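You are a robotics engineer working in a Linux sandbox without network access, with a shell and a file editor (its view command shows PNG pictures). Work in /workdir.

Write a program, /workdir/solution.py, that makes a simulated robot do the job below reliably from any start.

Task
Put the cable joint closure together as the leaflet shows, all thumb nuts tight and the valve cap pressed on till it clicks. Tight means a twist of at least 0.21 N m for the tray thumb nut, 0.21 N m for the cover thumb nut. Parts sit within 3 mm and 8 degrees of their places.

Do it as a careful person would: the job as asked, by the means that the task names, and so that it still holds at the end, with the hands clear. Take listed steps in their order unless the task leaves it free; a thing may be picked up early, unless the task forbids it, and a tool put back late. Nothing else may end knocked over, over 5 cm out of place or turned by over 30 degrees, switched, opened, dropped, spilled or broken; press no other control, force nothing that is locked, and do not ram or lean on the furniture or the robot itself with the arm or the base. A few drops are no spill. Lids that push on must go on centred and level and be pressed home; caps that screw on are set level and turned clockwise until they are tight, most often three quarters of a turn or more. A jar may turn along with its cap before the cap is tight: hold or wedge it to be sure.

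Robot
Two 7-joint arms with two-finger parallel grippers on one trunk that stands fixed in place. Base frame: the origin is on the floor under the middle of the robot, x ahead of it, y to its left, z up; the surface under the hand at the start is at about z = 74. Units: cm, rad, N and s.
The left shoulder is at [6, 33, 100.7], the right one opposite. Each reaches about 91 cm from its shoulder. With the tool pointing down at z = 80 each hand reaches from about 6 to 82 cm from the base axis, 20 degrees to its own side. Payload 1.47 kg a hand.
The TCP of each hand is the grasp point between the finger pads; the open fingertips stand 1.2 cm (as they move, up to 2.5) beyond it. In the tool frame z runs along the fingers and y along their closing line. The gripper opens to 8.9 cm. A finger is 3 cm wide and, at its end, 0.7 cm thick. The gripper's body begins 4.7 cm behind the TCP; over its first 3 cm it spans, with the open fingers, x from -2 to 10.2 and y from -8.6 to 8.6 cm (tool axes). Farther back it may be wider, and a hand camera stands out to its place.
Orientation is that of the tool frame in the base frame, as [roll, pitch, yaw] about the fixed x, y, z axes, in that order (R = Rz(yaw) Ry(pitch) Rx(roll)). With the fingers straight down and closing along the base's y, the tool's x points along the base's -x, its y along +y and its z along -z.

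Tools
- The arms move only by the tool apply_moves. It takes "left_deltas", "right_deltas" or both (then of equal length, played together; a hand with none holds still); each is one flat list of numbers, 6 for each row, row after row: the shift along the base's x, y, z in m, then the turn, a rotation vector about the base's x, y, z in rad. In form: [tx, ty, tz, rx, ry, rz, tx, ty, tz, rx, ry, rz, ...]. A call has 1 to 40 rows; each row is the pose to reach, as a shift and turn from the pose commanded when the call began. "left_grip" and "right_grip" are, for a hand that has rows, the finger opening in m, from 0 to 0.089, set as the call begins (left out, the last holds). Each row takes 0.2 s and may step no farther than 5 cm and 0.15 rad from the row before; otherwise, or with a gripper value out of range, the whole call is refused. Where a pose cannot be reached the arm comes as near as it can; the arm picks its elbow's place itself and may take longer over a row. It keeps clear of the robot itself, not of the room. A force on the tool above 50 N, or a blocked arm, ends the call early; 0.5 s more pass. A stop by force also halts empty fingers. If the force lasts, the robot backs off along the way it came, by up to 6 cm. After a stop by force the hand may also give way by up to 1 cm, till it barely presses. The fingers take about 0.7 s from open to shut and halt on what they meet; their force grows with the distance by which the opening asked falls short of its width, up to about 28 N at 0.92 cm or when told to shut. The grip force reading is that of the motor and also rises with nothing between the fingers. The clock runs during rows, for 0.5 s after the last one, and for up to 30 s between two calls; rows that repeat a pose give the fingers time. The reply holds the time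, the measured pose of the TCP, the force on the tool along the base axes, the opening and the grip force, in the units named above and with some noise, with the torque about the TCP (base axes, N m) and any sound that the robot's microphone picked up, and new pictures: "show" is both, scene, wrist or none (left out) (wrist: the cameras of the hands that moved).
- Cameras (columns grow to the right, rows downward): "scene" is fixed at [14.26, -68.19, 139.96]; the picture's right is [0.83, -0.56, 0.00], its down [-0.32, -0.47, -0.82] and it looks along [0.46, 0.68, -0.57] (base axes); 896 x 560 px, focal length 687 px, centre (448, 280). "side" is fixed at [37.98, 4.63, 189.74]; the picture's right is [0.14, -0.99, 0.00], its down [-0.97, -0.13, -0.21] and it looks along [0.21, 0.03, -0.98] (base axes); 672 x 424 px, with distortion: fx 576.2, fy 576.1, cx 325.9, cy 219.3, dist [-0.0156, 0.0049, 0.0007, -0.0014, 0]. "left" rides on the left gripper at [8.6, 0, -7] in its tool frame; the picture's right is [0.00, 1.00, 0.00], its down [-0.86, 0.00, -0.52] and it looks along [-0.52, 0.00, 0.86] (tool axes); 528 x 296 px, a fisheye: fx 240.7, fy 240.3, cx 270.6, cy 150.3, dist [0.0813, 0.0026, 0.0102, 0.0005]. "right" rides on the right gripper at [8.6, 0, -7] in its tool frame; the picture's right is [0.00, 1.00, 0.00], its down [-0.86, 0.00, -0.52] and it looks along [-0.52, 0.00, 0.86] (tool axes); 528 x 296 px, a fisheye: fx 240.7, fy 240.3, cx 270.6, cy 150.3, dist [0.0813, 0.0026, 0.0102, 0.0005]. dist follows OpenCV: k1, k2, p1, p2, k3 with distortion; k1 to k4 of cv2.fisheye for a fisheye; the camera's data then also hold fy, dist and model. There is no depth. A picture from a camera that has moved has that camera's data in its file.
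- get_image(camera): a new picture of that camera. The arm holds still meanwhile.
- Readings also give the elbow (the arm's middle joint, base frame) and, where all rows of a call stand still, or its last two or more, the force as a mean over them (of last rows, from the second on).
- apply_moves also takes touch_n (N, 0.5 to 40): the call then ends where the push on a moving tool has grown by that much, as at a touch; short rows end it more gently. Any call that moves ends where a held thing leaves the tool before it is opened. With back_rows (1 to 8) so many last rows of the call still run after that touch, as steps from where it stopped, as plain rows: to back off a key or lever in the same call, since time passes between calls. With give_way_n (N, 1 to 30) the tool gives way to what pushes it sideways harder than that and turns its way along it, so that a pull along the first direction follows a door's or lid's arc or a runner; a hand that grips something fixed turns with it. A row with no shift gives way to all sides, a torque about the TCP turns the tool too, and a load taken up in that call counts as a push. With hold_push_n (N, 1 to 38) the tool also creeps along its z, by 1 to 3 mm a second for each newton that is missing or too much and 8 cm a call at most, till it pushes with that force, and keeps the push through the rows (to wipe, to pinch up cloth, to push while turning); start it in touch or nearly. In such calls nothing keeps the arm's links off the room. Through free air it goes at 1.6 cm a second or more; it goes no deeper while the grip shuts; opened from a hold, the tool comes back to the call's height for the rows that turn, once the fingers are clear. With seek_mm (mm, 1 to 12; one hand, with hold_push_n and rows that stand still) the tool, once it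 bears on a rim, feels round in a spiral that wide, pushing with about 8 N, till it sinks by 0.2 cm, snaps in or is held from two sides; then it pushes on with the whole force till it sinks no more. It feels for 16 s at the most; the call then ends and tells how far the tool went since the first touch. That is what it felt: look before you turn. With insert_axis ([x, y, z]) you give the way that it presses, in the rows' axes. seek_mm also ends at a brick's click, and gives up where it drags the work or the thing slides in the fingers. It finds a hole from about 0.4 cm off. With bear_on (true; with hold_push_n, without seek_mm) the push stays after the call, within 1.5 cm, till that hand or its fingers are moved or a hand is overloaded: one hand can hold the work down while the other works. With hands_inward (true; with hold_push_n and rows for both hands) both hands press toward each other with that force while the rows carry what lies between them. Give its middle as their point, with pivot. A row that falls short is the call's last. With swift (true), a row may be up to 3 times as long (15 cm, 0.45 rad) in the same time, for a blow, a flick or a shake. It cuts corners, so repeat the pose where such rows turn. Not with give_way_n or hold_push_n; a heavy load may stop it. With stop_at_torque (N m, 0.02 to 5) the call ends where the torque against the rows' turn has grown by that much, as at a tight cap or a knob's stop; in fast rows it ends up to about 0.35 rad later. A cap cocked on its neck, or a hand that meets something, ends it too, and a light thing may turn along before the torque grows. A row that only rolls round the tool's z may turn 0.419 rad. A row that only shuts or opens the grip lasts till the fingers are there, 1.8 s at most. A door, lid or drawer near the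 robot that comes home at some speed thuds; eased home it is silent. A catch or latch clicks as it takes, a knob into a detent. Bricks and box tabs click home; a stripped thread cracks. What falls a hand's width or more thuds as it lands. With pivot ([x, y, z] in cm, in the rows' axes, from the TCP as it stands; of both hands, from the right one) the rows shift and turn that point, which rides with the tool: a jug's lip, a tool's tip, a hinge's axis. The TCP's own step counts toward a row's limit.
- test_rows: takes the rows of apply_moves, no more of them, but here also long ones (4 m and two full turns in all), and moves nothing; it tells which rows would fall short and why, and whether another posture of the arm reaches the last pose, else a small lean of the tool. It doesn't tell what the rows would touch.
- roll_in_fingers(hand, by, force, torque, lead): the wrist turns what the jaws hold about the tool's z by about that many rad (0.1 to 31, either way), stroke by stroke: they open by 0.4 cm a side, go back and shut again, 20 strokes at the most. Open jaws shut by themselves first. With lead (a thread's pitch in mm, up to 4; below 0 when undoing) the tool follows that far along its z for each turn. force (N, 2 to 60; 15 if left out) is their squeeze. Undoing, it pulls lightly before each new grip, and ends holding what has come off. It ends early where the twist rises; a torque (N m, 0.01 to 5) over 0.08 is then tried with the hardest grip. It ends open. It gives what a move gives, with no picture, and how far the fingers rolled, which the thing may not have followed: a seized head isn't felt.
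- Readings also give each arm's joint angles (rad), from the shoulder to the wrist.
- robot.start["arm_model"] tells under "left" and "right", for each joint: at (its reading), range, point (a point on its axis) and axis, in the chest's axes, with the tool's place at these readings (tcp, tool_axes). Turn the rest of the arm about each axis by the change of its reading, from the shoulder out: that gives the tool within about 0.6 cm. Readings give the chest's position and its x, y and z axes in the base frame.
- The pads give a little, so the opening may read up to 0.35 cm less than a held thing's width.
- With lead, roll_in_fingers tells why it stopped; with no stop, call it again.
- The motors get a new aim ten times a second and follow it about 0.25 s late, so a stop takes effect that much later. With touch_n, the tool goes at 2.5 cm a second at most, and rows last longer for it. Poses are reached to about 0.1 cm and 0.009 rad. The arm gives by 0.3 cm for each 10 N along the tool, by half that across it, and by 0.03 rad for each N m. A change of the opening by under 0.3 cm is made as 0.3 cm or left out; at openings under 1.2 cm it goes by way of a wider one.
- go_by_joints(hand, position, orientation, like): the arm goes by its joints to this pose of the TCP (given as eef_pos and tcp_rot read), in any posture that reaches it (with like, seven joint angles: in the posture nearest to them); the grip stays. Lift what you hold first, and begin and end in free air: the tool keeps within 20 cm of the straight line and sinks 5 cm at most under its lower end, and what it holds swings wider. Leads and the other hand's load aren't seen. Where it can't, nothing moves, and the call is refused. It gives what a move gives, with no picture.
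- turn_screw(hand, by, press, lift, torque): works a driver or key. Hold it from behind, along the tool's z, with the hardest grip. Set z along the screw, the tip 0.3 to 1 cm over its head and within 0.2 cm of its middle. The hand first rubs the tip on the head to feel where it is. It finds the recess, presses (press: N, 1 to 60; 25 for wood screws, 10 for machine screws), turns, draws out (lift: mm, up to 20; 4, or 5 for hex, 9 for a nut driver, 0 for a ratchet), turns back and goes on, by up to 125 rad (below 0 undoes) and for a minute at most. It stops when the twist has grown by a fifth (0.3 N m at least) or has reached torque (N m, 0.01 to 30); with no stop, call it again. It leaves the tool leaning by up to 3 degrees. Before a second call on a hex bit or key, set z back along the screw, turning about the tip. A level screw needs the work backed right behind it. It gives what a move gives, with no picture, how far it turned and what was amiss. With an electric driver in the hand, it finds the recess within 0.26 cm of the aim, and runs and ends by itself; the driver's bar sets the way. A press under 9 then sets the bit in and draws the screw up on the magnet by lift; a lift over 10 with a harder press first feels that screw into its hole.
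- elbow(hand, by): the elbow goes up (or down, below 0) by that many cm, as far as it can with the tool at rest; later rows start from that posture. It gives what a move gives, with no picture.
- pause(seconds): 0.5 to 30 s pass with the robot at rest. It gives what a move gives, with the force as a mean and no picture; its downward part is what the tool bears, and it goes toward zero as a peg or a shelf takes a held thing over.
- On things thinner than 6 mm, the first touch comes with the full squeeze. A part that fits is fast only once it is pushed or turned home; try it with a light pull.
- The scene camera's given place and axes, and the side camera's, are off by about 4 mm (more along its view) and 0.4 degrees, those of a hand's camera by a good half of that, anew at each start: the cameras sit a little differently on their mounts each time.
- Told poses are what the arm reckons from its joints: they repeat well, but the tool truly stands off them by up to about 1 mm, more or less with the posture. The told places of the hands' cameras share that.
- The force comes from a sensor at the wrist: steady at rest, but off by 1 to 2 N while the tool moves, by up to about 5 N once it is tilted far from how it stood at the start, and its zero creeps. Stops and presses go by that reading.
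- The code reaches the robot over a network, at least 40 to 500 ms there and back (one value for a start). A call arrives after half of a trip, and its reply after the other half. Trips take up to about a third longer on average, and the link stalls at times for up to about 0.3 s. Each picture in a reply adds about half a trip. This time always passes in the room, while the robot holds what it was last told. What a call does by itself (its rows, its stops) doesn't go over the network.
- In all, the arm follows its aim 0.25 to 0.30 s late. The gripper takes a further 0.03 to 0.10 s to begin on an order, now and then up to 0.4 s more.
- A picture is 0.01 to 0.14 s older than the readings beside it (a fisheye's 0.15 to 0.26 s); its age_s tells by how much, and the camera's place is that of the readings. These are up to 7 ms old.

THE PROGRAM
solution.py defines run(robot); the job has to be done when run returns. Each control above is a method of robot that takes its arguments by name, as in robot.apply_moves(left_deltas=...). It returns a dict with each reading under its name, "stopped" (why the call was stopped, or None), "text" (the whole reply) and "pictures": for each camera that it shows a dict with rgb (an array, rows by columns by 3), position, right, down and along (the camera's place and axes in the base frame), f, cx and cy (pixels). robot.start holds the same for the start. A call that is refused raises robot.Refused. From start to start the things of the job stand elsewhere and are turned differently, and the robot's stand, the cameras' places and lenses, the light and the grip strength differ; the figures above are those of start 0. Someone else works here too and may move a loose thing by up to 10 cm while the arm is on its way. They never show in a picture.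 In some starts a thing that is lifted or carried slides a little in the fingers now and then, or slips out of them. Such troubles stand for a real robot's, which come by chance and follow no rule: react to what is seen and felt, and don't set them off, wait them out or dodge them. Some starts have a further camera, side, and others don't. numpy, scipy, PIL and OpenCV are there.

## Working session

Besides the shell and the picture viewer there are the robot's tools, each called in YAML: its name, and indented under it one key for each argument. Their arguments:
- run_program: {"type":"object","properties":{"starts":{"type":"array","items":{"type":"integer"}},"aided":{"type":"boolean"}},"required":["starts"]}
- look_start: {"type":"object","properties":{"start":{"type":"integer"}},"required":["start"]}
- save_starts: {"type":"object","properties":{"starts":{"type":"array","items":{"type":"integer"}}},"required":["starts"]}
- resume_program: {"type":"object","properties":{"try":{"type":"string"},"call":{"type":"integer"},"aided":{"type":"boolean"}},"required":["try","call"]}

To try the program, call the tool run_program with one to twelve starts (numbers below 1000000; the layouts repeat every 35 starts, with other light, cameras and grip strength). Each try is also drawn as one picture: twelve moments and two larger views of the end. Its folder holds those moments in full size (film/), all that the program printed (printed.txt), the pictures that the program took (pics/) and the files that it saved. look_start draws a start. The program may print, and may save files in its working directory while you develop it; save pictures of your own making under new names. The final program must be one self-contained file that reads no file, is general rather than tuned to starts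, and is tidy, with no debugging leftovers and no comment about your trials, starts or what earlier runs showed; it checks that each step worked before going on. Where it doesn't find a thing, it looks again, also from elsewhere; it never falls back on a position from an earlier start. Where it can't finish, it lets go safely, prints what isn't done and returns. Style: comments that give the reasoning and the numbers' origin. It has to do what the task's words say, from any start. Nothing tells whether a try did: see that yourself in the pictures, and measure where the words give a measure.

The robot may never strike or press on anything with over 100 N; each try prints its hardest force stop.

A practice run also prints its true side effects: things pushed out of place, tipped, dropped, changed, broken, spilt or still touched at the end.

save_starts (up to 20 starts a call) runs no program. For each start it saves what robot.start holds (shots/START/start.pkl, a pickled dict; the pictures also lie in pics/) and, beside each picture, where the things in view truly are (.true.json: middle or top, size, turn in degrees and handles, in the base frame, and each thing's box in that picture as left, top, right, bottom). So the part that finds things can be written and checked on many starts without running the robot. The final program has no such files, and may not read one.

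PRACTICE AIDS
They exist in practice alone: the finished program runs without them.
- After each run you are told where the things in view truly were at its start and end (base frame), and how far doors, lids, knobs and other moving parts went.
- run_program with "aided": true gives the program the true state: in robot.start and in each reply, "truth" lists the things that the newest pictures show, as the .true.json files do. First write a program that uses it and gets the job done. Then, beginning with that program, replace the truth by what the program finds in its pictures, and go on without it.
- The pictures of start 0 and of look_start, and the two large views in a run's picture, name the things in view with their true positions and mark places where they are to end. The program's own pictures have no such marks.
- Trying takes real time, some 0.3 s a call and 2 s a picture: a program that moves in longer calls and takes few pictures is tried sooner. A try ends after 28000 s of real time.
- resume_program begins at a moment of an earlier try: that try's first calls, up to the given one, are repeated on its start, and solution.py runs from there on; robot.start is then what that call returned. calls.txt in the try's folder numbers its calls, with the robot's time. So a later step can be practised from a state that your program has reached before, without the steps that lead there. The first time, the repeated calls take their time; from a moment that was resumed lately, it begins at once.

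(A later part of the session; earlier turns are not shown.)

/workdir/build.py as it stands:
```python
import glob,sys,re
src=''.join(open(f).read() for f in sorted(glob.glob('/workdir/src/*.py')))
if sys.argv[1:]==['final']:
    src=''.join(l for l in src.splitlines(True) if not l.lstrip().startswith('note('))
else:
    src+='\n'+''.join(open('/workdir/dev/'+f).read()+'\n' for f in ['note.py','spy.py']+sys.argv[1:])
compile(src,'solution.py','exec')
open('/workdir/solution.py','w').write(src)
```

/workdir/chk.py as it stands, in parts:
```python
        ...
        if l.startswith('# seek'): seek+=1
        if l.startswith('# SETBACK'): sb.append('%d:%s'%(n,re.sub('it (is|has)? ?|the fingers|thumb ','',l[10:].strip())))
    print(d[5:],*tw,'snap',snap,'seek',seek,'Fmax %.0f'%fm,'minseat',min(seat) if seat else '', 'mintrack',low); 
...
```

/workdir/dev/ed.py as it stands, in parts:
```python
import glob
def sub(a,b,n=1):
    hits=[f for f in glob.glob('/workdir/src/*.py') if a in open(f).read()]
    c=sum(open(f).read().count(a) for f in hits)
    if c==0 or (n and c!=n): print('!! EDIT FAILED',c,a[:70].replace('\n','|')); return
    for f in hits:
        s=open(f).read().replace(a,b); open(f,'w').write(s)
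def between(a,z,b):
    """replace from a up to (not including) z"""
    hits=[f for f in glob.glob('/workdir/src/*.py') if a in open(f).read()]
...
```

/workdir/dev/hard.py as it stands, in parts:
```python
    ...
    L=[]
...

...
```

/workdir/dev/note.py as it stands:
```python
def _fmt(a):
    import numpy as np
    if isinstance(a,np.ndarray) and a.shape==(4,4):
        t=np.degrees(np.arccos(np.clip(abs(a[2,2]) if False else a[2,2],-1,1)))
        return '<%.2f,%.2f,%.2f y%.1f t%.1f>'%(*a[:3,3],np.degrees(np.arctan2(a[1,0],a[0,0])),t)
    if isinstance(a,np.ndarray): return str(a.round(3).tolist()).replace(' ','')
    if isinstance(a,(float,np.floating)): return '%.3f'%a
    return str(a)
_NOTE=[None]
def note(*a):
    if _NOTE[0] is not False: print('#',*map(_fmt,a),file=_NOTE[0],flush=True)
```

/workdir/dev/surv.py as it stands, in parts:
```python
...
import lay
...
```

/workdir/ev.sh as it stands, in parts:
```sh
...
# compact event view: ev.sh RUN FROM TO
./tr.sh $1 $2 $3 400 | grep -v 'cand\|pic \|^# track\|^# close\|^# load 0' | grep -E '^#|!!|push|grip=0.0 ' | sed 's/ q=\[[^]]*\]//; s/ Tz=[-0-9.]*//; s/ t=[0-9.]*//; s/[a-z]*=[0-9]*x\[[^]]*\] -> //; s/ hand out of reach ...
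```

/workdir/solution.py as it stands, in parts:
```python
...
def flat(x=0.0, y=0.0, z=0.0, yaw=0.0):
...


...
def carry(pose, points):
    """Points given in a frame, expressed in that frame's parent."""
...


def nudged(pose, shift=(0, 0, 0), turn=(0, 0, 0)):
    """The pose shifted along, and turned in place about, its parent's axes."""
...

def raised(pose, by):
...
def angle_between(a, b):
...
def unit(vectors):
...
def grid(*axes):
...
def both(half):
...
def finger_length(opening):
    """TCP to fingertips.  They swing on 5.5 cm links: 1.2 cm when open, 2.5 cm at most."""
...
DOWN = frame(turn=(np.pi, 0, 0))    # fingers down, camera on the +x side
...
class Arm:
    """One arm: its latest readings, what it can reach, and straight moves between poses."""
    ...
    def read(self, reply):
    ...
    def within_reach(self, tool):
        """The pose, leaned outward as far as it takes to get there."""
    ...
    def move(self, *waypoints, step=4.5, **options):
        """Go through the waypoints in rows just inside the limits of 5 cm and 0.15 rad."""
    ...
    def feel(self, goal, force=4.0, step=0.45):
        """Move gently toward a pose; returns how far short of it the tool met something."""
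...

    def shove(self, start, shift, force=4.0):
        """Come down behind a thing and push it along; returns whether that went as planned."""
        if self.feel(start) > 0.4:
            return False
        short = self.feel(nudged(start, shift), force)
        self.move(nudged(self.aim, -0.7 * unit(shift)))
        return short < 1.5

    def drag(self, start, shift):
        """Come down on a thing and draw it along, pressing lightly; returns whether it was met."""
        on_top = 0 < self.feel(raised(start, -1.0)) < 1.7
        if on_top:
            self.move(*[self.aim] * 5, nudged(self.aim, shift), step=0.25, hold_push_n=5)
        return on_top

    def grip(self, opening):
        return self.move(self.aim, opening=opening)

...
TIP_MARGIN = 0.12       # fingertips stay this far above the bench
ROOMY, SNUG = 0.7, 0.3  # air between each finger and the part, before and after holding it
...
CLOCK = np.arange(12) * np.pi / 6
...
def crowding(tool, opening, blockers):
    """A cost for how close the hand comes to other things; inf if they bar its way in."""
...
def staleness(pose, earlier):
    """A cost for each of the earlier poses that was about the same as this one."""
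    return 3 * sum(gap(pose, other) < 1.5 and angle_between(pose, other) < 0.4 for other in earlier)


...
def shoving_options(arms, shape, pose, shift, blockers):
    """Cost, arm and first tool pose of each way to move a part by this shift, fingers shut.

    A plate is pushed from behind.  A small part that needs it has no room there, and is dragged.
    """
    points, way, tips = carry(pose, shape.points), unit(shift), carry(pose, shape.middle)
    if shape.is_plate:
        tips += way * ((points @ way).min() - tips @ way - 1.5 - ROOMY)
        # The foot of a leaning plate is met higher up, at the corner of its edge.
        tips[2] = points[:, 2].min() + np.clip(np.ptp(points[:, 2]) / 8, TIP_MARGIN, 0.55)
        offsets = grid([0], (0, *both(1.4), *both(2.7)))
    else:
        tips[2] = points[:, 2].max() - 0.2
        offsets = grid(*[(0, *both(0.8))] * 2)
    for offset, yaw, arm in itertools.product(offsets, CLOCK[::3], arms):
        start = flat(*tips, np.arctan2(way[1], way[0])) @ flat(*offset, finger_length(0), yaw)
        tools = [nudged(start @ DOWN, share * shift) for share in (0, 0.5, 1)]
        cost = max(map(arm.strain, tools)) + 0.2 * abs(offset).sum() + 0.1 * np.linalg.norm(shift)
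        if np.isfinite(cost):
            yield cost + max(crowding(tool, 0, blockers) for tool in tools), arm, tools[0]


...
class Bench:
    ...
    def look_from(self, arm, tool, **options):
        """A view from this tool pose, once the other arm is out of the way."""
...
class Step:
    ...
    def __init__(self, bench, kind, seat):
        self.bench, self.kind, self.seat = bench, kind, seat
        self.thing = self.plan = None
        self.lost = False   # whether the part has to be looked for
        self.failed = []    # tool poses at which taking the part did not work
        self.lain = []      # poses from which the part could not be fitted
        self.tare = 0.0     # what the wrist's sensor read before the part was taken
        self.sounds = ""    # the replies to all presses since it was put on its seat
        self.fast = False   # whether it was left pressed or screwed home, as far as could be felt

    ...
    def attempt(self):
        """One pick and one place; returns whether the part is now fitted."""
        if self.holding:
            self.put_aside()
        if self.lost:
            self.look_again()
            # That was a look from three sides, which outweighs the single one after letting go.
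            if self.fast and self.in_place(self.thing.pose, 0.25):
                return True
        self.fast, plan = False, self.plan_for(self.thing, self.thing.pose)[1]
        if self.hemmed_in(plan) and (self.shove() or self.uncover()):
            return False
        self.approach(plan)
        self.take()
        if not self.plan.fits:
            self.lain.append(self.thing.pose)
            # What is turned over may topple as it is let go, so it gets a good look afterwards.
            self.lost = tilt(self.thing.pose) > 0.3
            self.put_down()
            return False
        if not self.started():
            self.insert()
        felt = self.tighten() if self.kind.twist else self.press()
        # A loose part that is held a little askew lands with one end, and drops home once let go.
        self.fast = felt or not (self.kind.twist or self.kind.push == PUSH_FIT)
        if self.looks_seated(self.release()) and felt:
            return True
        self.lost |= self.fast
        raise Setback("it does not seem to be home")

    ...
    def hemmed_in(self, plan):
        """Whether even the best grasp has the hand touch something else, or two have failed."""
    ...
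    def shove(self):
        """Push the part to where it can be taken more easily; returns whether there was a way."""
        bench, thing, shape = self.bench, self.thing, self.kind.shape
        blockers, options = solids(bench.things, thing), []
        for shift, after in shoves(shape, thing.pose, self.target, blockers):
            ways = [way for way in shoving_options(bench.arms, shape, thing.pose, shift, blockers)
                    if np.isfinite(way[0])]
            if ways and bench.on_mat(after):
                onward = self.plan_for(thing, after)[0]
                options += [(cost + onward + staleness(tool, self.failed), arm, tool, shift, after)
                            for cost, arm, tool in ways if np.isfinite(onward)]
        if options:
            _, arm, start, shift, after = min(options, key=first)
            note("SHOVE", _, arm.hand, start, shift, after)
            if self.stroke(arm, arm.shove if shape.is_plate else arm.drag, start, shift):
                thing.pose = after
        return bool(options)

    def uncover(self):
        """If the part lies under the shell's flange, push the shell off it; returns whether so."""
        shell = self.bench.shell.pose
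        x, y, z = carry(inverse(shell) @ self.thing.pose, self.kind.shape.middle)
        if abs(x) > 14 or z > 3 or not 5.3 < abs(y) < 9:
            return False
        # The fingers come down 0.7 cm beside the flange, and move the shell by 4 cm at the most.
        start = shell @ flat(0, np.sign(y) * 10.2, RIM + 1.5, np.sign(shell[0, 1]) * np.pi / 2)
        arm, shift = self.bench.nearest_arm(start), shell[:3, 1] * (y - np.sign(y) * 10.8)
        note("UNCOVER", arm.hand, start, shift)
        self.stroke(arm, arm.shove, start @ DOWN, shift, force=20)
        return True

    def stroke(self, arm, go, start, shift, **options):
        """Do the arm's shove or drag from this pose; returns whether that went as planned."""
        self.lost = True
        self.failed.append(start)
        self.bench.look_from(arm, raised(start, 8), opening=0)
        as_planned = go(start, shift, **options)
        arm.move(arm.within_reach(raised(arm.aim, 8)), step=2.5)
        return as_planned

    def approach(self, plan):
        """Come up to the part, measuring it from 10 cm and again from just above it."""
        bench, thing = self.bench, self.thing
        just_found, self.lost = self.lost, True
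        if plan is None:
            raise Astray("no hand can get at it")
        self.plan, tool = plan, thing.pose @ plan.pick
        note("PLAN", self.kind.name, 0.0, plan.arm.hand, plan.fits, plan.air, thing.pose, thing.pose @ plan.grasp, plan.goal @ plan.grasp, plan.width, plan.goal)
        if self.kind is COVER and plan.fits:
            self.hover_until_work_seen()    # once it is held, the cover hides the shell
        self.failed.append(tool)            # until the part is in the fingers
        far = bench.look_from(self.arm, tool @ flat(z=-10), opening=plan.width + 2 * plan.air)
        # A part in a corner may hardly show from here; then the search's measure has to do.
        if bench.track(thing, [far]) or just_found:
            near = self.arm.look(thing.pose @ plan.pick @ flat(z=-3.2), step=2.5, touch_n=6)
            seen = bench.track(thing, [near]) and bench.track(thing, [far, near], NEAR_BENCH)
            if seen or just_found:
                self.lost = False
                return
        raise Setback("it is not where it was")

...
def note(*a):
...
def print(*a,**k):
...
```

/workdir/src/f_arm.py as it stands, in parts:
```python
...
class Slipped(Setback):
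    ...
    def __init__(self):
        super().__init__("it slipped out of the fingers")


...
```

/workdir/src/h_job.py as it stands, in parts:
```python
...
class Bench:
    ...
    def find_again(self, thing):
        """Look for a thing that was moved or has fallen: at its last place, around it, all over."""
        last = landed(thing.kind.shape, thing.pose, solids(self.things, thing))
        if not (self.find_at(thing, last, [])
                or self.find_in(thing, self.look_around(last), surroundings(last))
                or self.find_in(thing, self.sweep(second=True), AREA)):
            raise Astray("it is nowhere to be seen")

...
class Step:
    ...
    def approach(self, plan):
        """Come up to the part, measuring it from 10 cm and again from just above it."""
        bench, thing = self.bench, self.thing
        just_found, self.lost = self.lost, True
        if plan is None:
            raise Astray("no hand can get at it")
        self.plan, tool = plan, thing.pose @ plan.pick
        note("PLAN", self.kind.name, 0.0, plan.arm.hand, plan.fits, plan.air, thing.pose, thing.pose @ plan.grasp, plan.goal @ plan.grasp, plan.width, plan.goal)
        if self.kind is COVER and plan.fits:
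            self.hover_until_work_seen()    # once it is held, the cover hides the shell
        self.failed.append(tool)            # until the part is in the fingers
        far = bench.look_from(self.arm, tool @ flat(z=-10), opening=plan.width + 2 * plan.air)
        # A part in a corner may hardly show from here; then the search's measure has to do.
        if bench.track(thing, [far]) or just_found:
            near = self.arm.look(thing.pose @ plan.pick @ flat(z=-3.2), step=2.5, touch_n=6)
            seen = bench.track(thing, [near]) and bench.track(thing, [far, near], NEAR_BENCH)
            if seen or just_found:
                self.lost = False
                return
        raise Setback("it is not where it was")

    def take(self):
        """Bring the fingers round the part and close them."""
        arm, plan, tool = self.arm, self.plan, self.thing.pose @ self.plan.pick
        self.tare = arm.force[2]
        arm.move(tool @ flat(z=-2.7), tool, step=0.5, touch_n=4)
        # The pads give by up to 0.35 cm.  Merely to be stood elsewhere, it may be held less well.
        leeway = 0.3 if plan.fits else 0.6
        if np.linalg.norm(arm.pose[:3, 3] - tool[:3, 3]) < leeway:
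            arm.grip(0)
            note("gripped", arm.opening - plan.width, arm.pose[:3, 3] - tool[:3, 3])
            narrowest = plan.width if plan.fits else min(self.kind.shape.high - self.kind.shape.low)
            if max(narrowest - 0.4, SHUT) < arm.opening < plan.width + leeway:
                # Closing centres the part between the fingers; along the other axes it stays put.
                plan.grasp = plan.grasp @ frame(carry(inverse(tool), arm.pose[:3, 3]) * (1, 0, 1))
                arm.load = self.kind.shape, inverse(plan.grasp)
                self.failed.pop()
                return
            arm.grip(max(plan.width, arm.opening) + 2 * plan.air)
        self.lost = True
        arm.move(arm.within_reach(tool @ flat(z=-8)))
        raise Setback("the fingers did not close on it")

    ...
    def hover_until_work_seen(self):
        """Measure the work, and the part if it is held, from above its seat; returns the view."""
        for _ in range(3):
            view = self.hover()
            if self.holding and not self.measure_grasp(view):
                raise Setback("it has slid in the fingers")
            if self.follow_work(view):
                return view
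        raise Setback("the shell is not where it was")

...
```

```bash
cd /workdir; python3 build.py; for d in runs/043_*; do echo "== ${d#runs/} $(grep '^# END' $d/trace.txt)"; grep "^# SETBACK\|^# SHOVE\|^# UNCOVER" $d/trace.txt | sed 's/# SETBACK //; s/# SHOVE.*/SHOVE/; s/# UNCOVER.*/UNCOVER/; s/^\(cable seal\|blanking seal\|cartridge\|earth link\) //; s/RESULT ok Step.*/OK/; s/the fingers did not close on it/noclose/; s/it slipped out of the fingers/slip/; s/no hand can get at it/nohand/; s/it is nowhere to be seen/unseen/; s/it has slid in the fingers/slid/' | uniq -c | awk '{n=$1; $1=""; printf "%s%s;", $0, (n>1? " x" n : "")} END {print ""}'; done
```

```text
== 043_start420 # END 250.900 1041.089
 DROP blanking seal; slip; nohand x3; RESULT FAILED blanking seal the blanking seal would not go to its place;
== 043_start421 # END 2287.100 6301.074
 it is not where it was; DROP blanking seal; slip; OK; DROP cable seal; slip; OK; SHOVE; DROP cable seal; slip; SHOVE x19; RESULT FAILED cable seal the cable seal would not go to its place;
== 043_start422 # END 638.800 2025.690
 DROP blanking seal; slip; OK; DROP cable seal; slip; nohand x3; RESULT FAILED cable seal the cable seal would not go to its place;
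== 043_start423 # END 2673.100 6086.710
 DROP blanking seal; slip; OK; DROP cable seal; slip; OK; DROP cable seal; slip; OK; DROP blanking seal; slip; it is stuck x2; OK; DROP cartridge; slip; SHOVE; OK; DROP earth link; slip; SHOVE x5; it is stuck; SHOVE; noclose x10; the right hand met something; noclose x2; RESULT FAILED earth link the earth link would not go to its place;
== 043_start424 # END 2230.400 4794.083
 DROP blanking seal; slip; OK; DROP cable seal; slip; OK; DROP cable seal; slip; OK; DROP blanking seal; slip; OK; DROP cartridge; slip; OK; DROP earth link; slip; SHOVE; RESULT FAILED earth link the earth link would not go to its place;
== 043_start425 # END 1183.800 3090.545
 DROP blanking seal; slip; OK; DROP cable seal; slip; OK; DROP cable seal; slip; OK; DROP blanking seal; slip; OK; DROP cartridge; slip; OK; DROP earth link; slip; OK;
== 043_start426 # END 2508.600 7545.037
 DROP blanking seal; slip; SHOVE x20; RESULT FAILED blanking seal the blanking seal would not go to its place;
== 043_start427 # END 2281.200 5961.471
 DROP blanking seal; slip; SHOVE x6; OK; DROP cable seal; slip; OK; DROP cable seal; slip; OK; DROP blanking seal; slip; it is stuck; noclose; SHOVE x3; noclose; OK; DROP cartridge; slip; OK; DROP earth link; slip x2; OK;
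== 043_start428 # END 1429.800 4110.120
 it is not where it was; DROP blanking seal; slip; OK; DROP cable seal; slip; OK; DROP cable seal; slip; OK; DROP blanking seal; slip; OK; DROP cartridge; slip; OK; DROP earth link; slip; OK;
== 043_start430 # END 220.000 738.965
 DROP blanking seal; slip; nohand x3; RESULT FAILED blanking seal the blanking seal would not go to its place;
== 043_start431 # END 3292.100 7682.523
 DROP blanking seal; slip; OK; DROP cable seal; slip; SHOVE x2; OK; DROP cable seal; slip; noclose; SHOVE x19; RESULT FAILED cable seal the cable seal would not go to its place;
== 043_start432 # END 2296.900 6038.177
 DROP blanking seal; slip; OK; DROP cable seal; slip; OK; DROP cable seal; slip x2; SHOVE; slip; OK; DROP blanking seal; slip; OK; DROP cartridge; slip; SHOVE x6; noclose x2; SHOVE x9; noclose; RESULT FAILED cartridge the cartridge would not go to its place;
```

```bash
cd /workdir && cat dev/rel.py | head -30; for s in 426 421 431; do echo "== $s"; awk '/^# SHOVE/{c++} c>=2 && c<=3' runs/043_start$s/trace.txt | grep -v "cand\|pic \|swift\|elbow\|^# track\|^# close" | sed 's/ q=\[[^]]*\]//; s/ t=[0-9.]*//' | cut -c1-170 | head -11; done; for s in 420 422 430; do echo "== $s"; grep "found again" runs/043_start$s/trace.txt | tail -1; grep "track shell" runs/043_start$s/trace.txt | tail -1; done
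```

```text
# events with poses in the shell's frame: rel.py RUN FROM TO
import re,sys,glob,numpy as np
r=glob.glob('/workdir/runs/'+sys.argv[1])[0]; a,b=map(int,sys.argv[2:4]); n=0; S=None
def loc(x,y,z):
    c,s=np.cos(S[3]),np.sin(S[3]); dx,dy=x-S[0],y-S[1]; return '%.1f,%.1f,%.1f'%(c*dx+s*dy,-s*dx+c*dy,z-74)
P=r'<([-\d.]+),([-\d.]+),([-\d.]+) y([-\d.]+) t([-\d.]+)>'
for l in open(r+'/trace.txt'):
    l=l.rstrip()
    if m:=re.match(r'(\d+) t=',l): n=int(m[1])
    if (l.startswith('# calib') or (l.startswith('# track shell') )) and (m:=re.search(P,l)): S=[*map(float,m.groups()[:3]),np.radians(float(m[4]))]
    if not a<=n<=b: continue
    if l.startswith('#'):
        if re.match(r'# (   cand|close|track|search|inhand|touch|pressed)',l): continue
        l=re.sub(P,lambda m:'<%s y%d t%d>'%(loc(*map(float,m.groups()[:3])),(float(m[4])-np.degrees(S[3])+180)%360-180,float(m[5])),l)
        print(l.replace(' 0.000','').replace('blanking ','').replace('cable ','')[:170])
    elif m:=re.search(r'p=\[([-\d.]+),([-\d.]+),([-\d.]+)\] F=(\S+) Tz=\S+ w=(\S+)',l):
        if ('!!' in l and 'elbow' not in l) or 'grip=0.0 ' in l or len(sys.argv)>4: print(n,loc(*map(float,m.groups()[:3])),m[4],m[5],l.split('!!')[1][:70] if '!!' in l else '')
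== 426
# SHOVE 16.101 left <53.08,15.14,79.15 y-0.0 t180.0> [-0.0,-4.023,0.0] <53.30,9.44,75.85 y165.6 t89.4>
63 touch_n=4.0 left=21x[-0.0,-0.01,-9.01,-0.0,-0.0,0.0] -> p=[53.13,15.13,79.26] F=[0.2,0.3,0.1] Tz=0.0 w=0.0 g=17.7 !! stopped in row 21 (left hand): touch
64 hold_push_n=5 left=22x[-0.0,-4.02,0.0,-0.0,-0.0,0.0] -> p=[53.1,11.08,78.39] F=[-0.1,0.5,-0.5] Tz=0.01 w=0.0 g=15.5
65 left=4x[0.0,0.0,8.0,-0.0,-0.0,-0.0] -> p=[53.04,11.15,86.38] F=[-0.1,0.1,-1.0] Tz=0.0 w=0.0 g=15.0
# found again blanking seal <53.33,13.27,75.83 y173.1 t89.8>
# SHOVE 16.212 right <53.12,14.95,79.09 y90.0 t180.0> [-0.0,-4.023,0.0] <53.33,9.25,75.83 y173.1 t89.8>
84 touch_n=4.0 right=20x[-0.0,0.01,-8.99,-0.0,-0.0,0.0] -> p=[53.14,14.97,79.23] F=[0.0,-1.0,0.9] Tz=0.01 w=0.0 g=17.7 !! stopped in row 20 (right hand): touch
85 hold_push_n=5 right=22x[-0.0,-4.02,0.0,-0.0,-0.0,0.0] -> p=[53.09,10.93,78.89] F=[0.1,-0.8,0.1] Tz=0.01 w=0.0 g=17.5
86 right=4x[0.0,0.0,8.0,0.0,-0.0,-0.0] -> p=[53.09,10.87,86.91] F=[0.1,-0.8,-0.3] Tz=0.0 w=0.0 g=17.7
# found again blanking seal <53.41,13.19,75.86 y172.7 t89.7>
== 421
# SHOVE 11.277 right <56.25,-14.27,80.29 y0.2 t180.0> [-0.006,2.011,-0.0] <56.64,-13.10,76.46 y-166.1 t89.5>
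245 touch_n=4.0 right=20x[0.0,-0.01,-9.0,-0.0,0.0,-0.0] -> p=[56.28,-14.32,80.34] F=[-0.2,0.1,1.1] Tz=-0.01 w=0.0 g=21.0 !! stopped in row 20 (right hand): touch
246 hold_push_n=5 right=14x[-0.01,2.01,0.0,-0.0,0.0,-0.0] -> p=[56.21,-12.29,80.45] F=[-2.0,-2.6,7.4] Tz=-0.02 w=0.0 g=21.6
247 right=4x[0.0,0.0,8.0,-0.0,0.0,-0.0] -> p=[56.22,-12.28,88.24] F=[0.1,0.3,0.2] Tz=-0.02 w=0.0 g=21.2
# found again cable seal <56.73,-15.13,76.51 y-166.0 t89.7>
# SHOVE 11.145 right <56.33,-14.29,80.35 y90.2 t180.0> [-0.007,2.011,-0.0] <56.73,-13.11,76.51 y-166.0 t89.7>
256 touch_n=4.0 right=21x[0.02,-0.01,-9.0,-0.0,0.0,0.0] -> p=[56.37,-14.25,80.36] F=[0.2,0.2,0.9] Tz=-0.01 w=0.0 g=21.5 !! stopped in row 21 (right hand): touch
257 hold_push_n=5 right=14x[-0.01,2.01,0.0,-0.0,0.0,0.0] -> p=[56.35,-12.16,80.34] F=[0.3,-1.8,5.0] Tz=-0.02 w=0.0 g=20.6
258 right=4x[0.0,0.0,8.0,0.0,0.0,0.0] -> p=[56.32,-12.29,88.14] F=[-0.3,0.1,0.3] Tz=-0.02 w=0.0 g=21.4
# found again cable seal <56.73,-15.00,76.53 y-166.0 t89.8>
== 431
# SHOVE 22.538 right <58.44,-5.18,80.64 y0.0 t180.0> [0.001,-4.023,0.0] <59.23,-9.20,78.40 y80.0 t179.6>
112 touch_n=4.0 right=20x[-0.0,0.01,-8.99,-0.0,-0.0,0.0] -> p=[58.43,-5.24,80.57] F=[0.0,-0.1,1.1] Tz=-0.03 w=0.0 g=23.0 !! stopped in row 20 (right hand): touch
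113 hold_push_n=5 right=22x[0.0,-4.02,0.0,-0.0,-0.0,0.0] -> p=[58.47,-9.24,80.03] F=[0.6,-0.2,0.3] Tz=-0.01 w=0.0 g=22.4
114 right=4x[0.0,0.0,8.0,-0.0,-0.0,0.0] -> p=[58.42,-9.26,87.99] F=[0.2,0.2,0.0] Tz=-0.02 w=0.0 g=23.1
# found again cable seal <58.52,-9.52,76.44 y-5.9 t90.7>
# PLAN cable seal 0.000 right False 0.700 <58.52,-9.52,76.44 y-5.9 t90.7> <58.47,-7.81,77.98 y-3.0 t165.2> <38.38,-6.41,76.59 y30.0 t180.0> 3.380 <39.00,-8.00,75.05 y133.
123 touch_n=6 right=5x[1.65,-0.15,-6.57,-0.0,0.0,0.01] -> p=[57.57,-7.68,81.1] F=[0.3,0.3,0.4] Tz=-0.03 w=4.72 g=0.0
124 touch_n=4 right=8x[0.81,-0.08,-3.23,-0.0,0.0,-0.01] -> p=[58.37,-7.74,77.89] F=[0.4,0.3,0.3] Tz=-0.04 w=4.72 g=0.0
125 right_grip=0.0 right=1x[0.0,0.0,0.0,0.0,0.0,-0.0] -> p=[58.34,-7.77,77.85] F=[0.2,0.1,0.3] Tz=-0.03 w=3.36 g=27.7
# gripped -0.020 [-0.039,-0.003,-0.002]
126 right=1x[0.0,0.0,1.2,0.0,0.0,0.0] -> p=[58.36,-7.76,79.03] F=[0.1,0.0,-0.1] Tz=-0.02 w=3.36 g=28.2
== 420
# found again blanking seal <61.00,23.36,75.90 y91.2 t29.3>
== 422
# found again cable seal <84.35,-22.18,76.64 y89.0 t89.8>
# track shell 0.761 <55.90,-4.34,73.99 y-89.9 t0.3> [-0.011,0.015,0.003]
== 430
# found again blanking seal <56.94,1.14,76.65 y59.9 t51.9>
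```

```bash
cd /workdir && for s in 424 432; do echo "== $s"; tac runs/043_start$s/trace.txt | awk '{print} /SETBACK DROP/{exit}' | tac | grep "^# PLAN\|found again\|^# SETBACK\|^# SHOVE" | tail -$([ $s = 424 ] && echo 12 || echo 5) | cut -c1-215; done
```

```text
== 424
# PLAN earth link 0.000 right False 0.700 <36.37,10.76,76.80 y152.0 t117.6> <37.82,13.50,77.07 y61.9 t167.4> <37.31,12.27,78.57 y60.0 t165.0> 1.200 <36.00,10.00,76.90 y150.0 t90.0>
# found again earth link <36.66,11.15,76.82 y148.9 t117.1>
# PLAN earth link 0.000 right False 0.700 <36.66,11.15,76.82 y148.9 t117.1> <38.27,13.81,77.11 y58.8 t167.9> <37.32,12.28,78.58 y60.0 t165.0> 1.200 <36.00,10.00,76.90 y150.0 t90.0>
# found again earth link <36.91,11.46,76.84 y149.5 t116.9>
# PLAN earth link 0.000 right False 0.700 <36.91,11.46,76.84 y149.5 t116.9> <38.49,14.14,77.14 y59.4 t168.1> <37.32,12.28,78.58 y60.0 t165.0> 1.200 <36.00,10.00,76.90 y150.0 t90.0>
# found again earth link <36.62,11.01,76.80 y149.4 t117.6>
# PLAN earth link 0.000 right False 0.700 <36.62,11.01,76.80 y149.4 t117.6> <38.20,13.68,77.07 y59.4 t167.4> <37.31,12.27,78.57 y60.0 t165.0> 1.200 <36.00,10.00,76.90 y150.0 t90.0>
# found again earth link <36.95,11.55,76.85 y149.1 t117.8>
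# PLAN earth link 0.000 right False 0.700 <36.95,11.55,76.85 y149.1 t117.8> <38.54,14.21,77.11 y59.1 t167.2> <37.31,12.27,78.57 y60.0 t165.0> 1.200 <36.00,10.00,76.90 y150.0 t90.0>
# found again earth link <36.89,11.48,76.83 y151.1 t117.3>
# PLAN earth link 0.000 right False 0.700 <36.89,11.48,76.83 y151.1 t117.3> <38.38,14.20,77.11 y61.0 t167.7> <37.31,12.28,78.58 y60.0 t165.0> 1.200 <36.00,10.00,76.90 y150.0 t90.0>
# SETBACK RESULT FAILED earth link the earth link would not go to its place
== 432
# PLAN cartridge 0.000 left False 0.700 <62.06,17.95,75.00 y109.2 t90.0> <60.49,22.46,76.67 y-70.8 t120.0> <63.84,18.95,78.78 y60.0 t150.0> 2.000 <63.00,17.50,74.00 y60.0 t0.0>
# SETBACK cartridge the fingers did not close on it
# found again cartridge <62.18,17.99,75.00 y111.2 t90.0>
# PLAN cartridge 0.000 left False 0.700 <62.18,17.99,75.00 y111.2 t90.0> <60.73,21.72,76.62 y-68.8 t180.0> <63.00,21.50,76.62 y-90.0 t180.0> 2.000 <63.00,17.50,75.00 y-124.3 t90.0>
# SETBACK RESULT FAILED cartridge the cartridge would not go to its place
```

```bash
cd /workdir && python3 - <<'EOF'
exec(open('/workdir/dev/ed.py').read())
between("    def drag(self, start, shift):","    def grip(self, opening):","")
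between('''    """Cost, arm and first tool pose of each way to move a part by this shift''','''        if np.isfinite(cost):
            yield cost + max(crowding(tool, 0''','''    """Cost, arm and first tool pose of each way to push a part by this shift, fingers shut."""
    points, way, tips = carry(pose, shape.points), unit(shift), carry(pose, shape.middle)
    tips += way * ((points @ way).min() - tips @ way - 1.5 - ROOMY)
    if shape.is_plate:
        # The foot of a leaning plate is met higher up, at the corner of its edge.
        tips[2] = points[:, 2].min() + np.clip(np.ptp(points[:, 2]) / 8, TIP_MARGIN, 0.55)
    for offset, yaw, arm in itertools.product((0, *both(1.4), *both(2.7)), CLOCK[::3], arms):
        start = flat(*tips, np.arctan2(way[1], way[0])) @ flat(0, offset, finger_length(0), yaw)
        tools = [nudged(start @ DOWN, share * shift) for share in (0, 0.5, 1)]
        cost = max(map(arm.strain, tools)) + 0.2 * abs(offset) + 0.1 * np.linalg.norm(shift)
''')
sub('''        if np.isfinite(cost):
            yield cost + max(crowding(tool, 0''','''        if np.isfinite(cost) and abs(offset) < 0.7 * shape.radius:
            yield cost + max(crowding(tool, 0''')
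sub("if self.stroke(arm, arm.shove if shape.is_plate else arm.drag, start, shift):","if self.stroke(arm, start, shift, force=4):")
sub("self.stroke(arm, arm.shove, start @ DOWN, shift, force=20)","self.stroke(arm, start @ DOWN, shift, force=20)")
between("    def stroke(self, arm, go","    def approach(self, plan):",'''    def stroke(self, arm, start, shift, force):
        """Come down behind a thing and push it along; returns whether that went as planned."""
        self.lost, self.strokes = True, self.strokes + 1
        self.failed.append(start)
        self.bench.look_from(arm, raised(start, 8), opening=0)
        as_planned = arm.feel(start) < 0.4
        if as_planned:
            as_planned = arm.feel(nudged(start, shift), force) < 1.5
            arm.move(nudged(arm.aim, -0.7 * unit(shift)))
        arm.move(arm.within_reach(raised(arm.aim, 8)), step=2.5)
        return as_planned

''')
between("    def shove(self, start, shift, force=4.0):","    def grip(self, opening):","")
sub('''        self.tare = 0.0     # what''','''        self.strokes = 0    # how often it, or the shell beside it, has been pushed along
        self.tare = 0.0     # what''')
sub("if self.hemmed_in(plan) and (self.shove() or self.uncover()):","if self.strokes < 5 and self.hemmed_in(plan) and (self.shove() or self.uncover()):")
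sub("angle_between(pose, other) < 0.4 for other in earlier","angle_between(pose, other) < 0.5 for other in earlier")
EOF
python3 build.py && (OMP_NUM_THREADS=1 M=0 timeout 300 python3 mock.py 009_start111 | grep -v '^#' | tail -3 > /tmp/m.txt &  OMP_NUM_THREADS=1 timeout 150 python3 dev/hard.py 0 2>&1 | cut -c1-140 | tail -14; wait; cat /tmp/m.txt); python3 build.py final; awk 'length>100{print FILENAME": "FNR}' solution.py; python3 -m pyflakes solution.py 2>&1 | head; wc -l solution.py
```

```text
#     <-1.22,-2.81,4.01 y90.0 t179.9> 4.518
# blanking seal [3.2,-1.1,1.9] [-0.14,-0.99,0.0]
#    => 18.080 True
# SHOVE 11.385 right <52.87,-19.13,78.28 y5.1 t180.0> [-0.177,2.003,-0.0] <55.42,-13.18,75.85 y-71.8 t90.0>
#     <7.13,-2.48,4.30 y90.0 t179.9> 16.630
# cable seal [10.1,-0.2,2.4] [-0.85,0.53,-0.0]
#    => 18.647 True
#    no way False
# blanking seal [10.2,0.1,1.9] [-0.99,0.15,-0.0]
#    => 18.131 True
#    no way False
# cartridge [-7.5,-2.3,1.9] [-0.27,-0.96,0.0]
#    => inf True
#    no way False
python3.13: No module named pyflakes
2267 solution.py
Traceback (most recent call last):
  File "/workdir/solution.py", line 1202, in grip
    return self.move(self.aim, opening=opening)
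           ~~~~~~~~~^^^^^^^^^^^^^^^^^^^^^^^^^^^
  File "/workdir/solution.py", line 1190, in move
    return self.play(self.path(waypoints, step, 0.3 if "swift" in options else 0.14), **options)
           ~~~~~~~~~^^^^^^^^^^^^^^^^^^^^^^^^^^^^^^^^^^^^^^^^^^^^^^^^^^^^^^^^^^^^^^^^^^^^^^^^^^^^
  File "/workdir/solution.py", line 1170, in play
    reply = self.read(self.robot.apply_moves(**options))
                      ~~~~~~~~~~~~~~~~~~~~~~^^^^^^^^^^^
  File "/workdir/solution.py", line 2322, in call
    try: o=getattr(s._r,name)(**k)
           ~~~~~~~~~~~~~~~~~~^^^^^
  File "/workdir/mock.py", line 85, in apply_moves
    if a.held and w>a.w: a.held.pose[2,3]=s.floor(a.held); a.held.pose=settled(a.held.kind.shape,a.held.pose); a.held=None; a.Tz=0
                                                                       ~~~~~~~^^^^^^^^^^^^^^^^^^^^^^^^^^^^^^^
TypeError: settled() missing 1 required positional argument: 'blockers'
```

```bash
cd /workdir && sed -i 's/settled(a.held.kind.shape,a.held.pose)/settled(a.held.kind.shape,a.held.pose,[(a.held.kind.shape,a.held.pose)])/' mock.py && python3 - <<'EOF'
exec(open('/workdir/dev/ed.py').read())
between('''    """Cost, arm and first tool pose of each way to push a part by this shift''',None,'''    """Cost, arm, first tool pose and manner of each way to move a part by this shift.

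    The shut fingers push it from behind.  A small part may have no room there, and is then dragged
    by its top; that comes second, for the fingers may just slide over it.
    """
    points, way, middle = carry(pose, shape.points), unit(shift), carry(pose, shape.middle)
    rear = middle + way * ((points @ way).min() - middle @ way - 1.5 - ROOMY)
    if shape.is_plate:
        # The foot of a leaning plate is met higher up, at the corner of its edge.
        rear[2] = points[:, 2].min() + np.clip(np.ptp(points[:, 2]) / 8, TIP_MARGIN, 0.55)
        places = [(Arm.shove, rear, (0, y)) for y in (0, *both(1.4), *both(2.7))]
    else:
        top = np.r_[middle[:2], points[:, 2].max() - 0.2]
        places = [(Arm.shove, rear, (0, y)) for y in (0, *both(0.7), *both(1.4))]
        places += [(Arm.drag, top, offset) for offset in grid(*[(0, *both(0.8))] * 2)]
    for (manner, tips, offset), yaw, arm in itertools.product(places, CLOCK[::3], arms):
        start = flat(*tips, np.arctan2(way[1], way[0])) @ flat(*offset, finger_length(0), yaw)
        tools = [nudged(start @ DOWN, share * shift) for share in (0, 0.5, 1)]
        cost = max(map(arm.strain, tools)) + 0.2 * np.abs(offset).sum() + 5 * (manner is Arm.drag)
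        if np.isfinite(cost):
            cost += max(crowding(tool, 0, blockers) for tool in tools)
            yield cost + 0.1 * np.linalg.norm(shift), arm, tools[0], manner


''')
sub("    def grip(self, opening):",'''    def shove(self, start, shift, force=4.0):
        """Come down behind a thing and push it along; returns whether that went as planned."""
        if self.feel(start) > 0.4:
            return False
        short = self.feel(nudged(start, shift), force)
        self.move(nudged(self.aim, -0.7 * unit(shift)))
        return short < 1.5

    def drag(self, start, shift):
        """Come down on a thing and draw it along, pressing lightly; returns whether it was met."""
        on_top = 0 < self.feel(raised(start, -1.0)) < 1.7
        if on_top:
            self.move(*[self.aim] * 5, nudged(self.aim, shift), step=0.25, hold_push_n=5)
        return on_top

    def grip(self, opening):''')
between("    def stroke(self, arm, start","    def approach(self, plan):",'''    def stroke(self, arm, start, manner, shift, **options):
        """Shove or drag from this pose; returns whether that went as planned."""
        self.lost, self.strokes = True, self.strokes + 1
        self.failed.append(start)
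        self.bench.look_from(arm, raised(start, 8), opening=0)
        as_planned = manner(arm, start, shift, **options)
        arm.move(arm.within_reach(raised(arm.aim, 8)), step=2.5)
        return as_planned

''')
sub("self.stroke(arm, start @ DOWN, shift, force=20)","self.stroke(arm, start @ DOWN, Arm.shove, shift, force=20)")
between('''                options += [(cost + onward + staleness(tool''','''        return bool(options)''','''                options += [(cost + onward + staleness(way[1], self.failed), way, shift, after)
                            for cost, *way in ways if np.isfinite(onward)]
        if options:
            _, way, shift, after = min(options, key=first)
            note("SHOVE", _, way[0].hand, way[1], way[2].__name__, shift, after)
            if self.stroke(*way, shift):
                thing.pose = after
''')
sub("if self.strokes < 5 and","if self.strokes < 6 and")
EOF
python3 build.py && (OMP_NUM_THREADS=1 M=0 timeout 300 python3 mock.py 009_start111 | grep -v '^#' | tail -3 > /tmp/m.txt &  OMP_NUM_THREADS=1 timeout 130 python3 dev/hard.py 0 2>&1 | cut -c1-140 | tail -12; wait; cat /tmp/m.txt); python3 build.py final; awk 'length>100{print FILENAME": "FNR}' solution.py; python3 - <<'EOF'
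import ast,re,collections
s=open('/workdir/solution.py').read(); t=ast.parse(s)
names=[n.name for n in ast.walk(t) if isinstance(n,(ast.FunctionDef,ast.ClassDef))]+[x.id for n in t.body if isinstance(n,ast.Assign) for tt in n.targets for x in ast.walk(tt) if isinstance(x,ast.Name)]+[a.asname or a.name for n in t.body if isinstance(n,(ast.Import,ast.ImportFrom)) for a in n.names]
print('unused',[n for n in names if len(re.findall(r'\b'+n+r'\b',s))<2]); print('note' in re.findall(r'\w+',s), '\n\n\n\n' in s)
EOF
sed -n 1,32p solution.py
```

```text
#    => 10.861 True
# SHOVE 11.549 right <52.14,-10.87,78.28 y5.1 t180.0> shove [0.095,-1.072,0.0] <52.65,-18.19,75.85 y52.8 t90.0>
#     <-1.17,-2.47,4.31 y90.0 t179.9> 39.068
# cable seal [7.4,2.6,2.6] [0.0,-0.0,1.0]
#    => 4.882 True
# SHOVE 4.924 right <57.59,-15.11,78.97 y95.1 t180.0> shove [0.089,-1.002,0.0] <58.01,-19.94,74.85 y-114.5 t0.1>
#     <3.53,2.58,4.99 y180.0 t179.9> 38.071
# cable seal [8.0,-1.3,1.9] [0.95,-0.32,0.0]
#    => 18.301 True
# SHOVE 19.167 right <58.19,-19.53,78.28 y5.1 t180.0> shove [-1.002,-0.089,-0.0] <53.53,-18.34,75.85 y-71.8 t90.0>
#     <7.99,2.80,4.30 y90.0 t179.9> 30.285
# tray thumb nut [7.3,-2.8,1.7] [0.0,-0.0,1.0]
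off: [] unused []
unused []
False False
"""Assemble the cable joint closure as its leaflet shows.

Order (leaflet panels 2 to 7): four seals, desiccant cartridge and earth link, the splice trays
(blue, orange, green, brown from the bottom up), tray lid and its brass nut, the cover, its four
yellow nuts and the valve cap.

Everything is found by fitting small CAD-like models to the edges in the hand cameras' pictures.
Lengths are in cm, angles in rad, forces in N.  A pose is a 4 x 4 matrix.
"""
import itertools
from contextlib import suppress
from dataclasses import dataclass, replace

import cv2
import numpy as np
from scipy.spatial import cKDTree
from scipy.spatial.transform import Rotation

TABLE = 74.0    # height of the bench top, from the task


# ------------------------------------------------------------------------------------------------
# Poses
# ------------------------------------------------------------------------------------------------

def frame(shift=(0, 0, 0), turn=(0, 0, 0)):
    """The pose with this origin and this rotation vector."""
    pose = np.eye(4)
    pose[:3, :3] = cv2.Rodrigues(np.array(turn, float))[0]
    pose[:3, 3] = shift
    return pose
```

```bash
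cd /workdir && rm -rf /tmp/src_044 && cp -r src /tmp/src_044 && cp solution.py /tmp/solution_044.py && md5sum solution.py
```

```text
b00dde7c7d351e388d527d74519b79f3  solution.py
```

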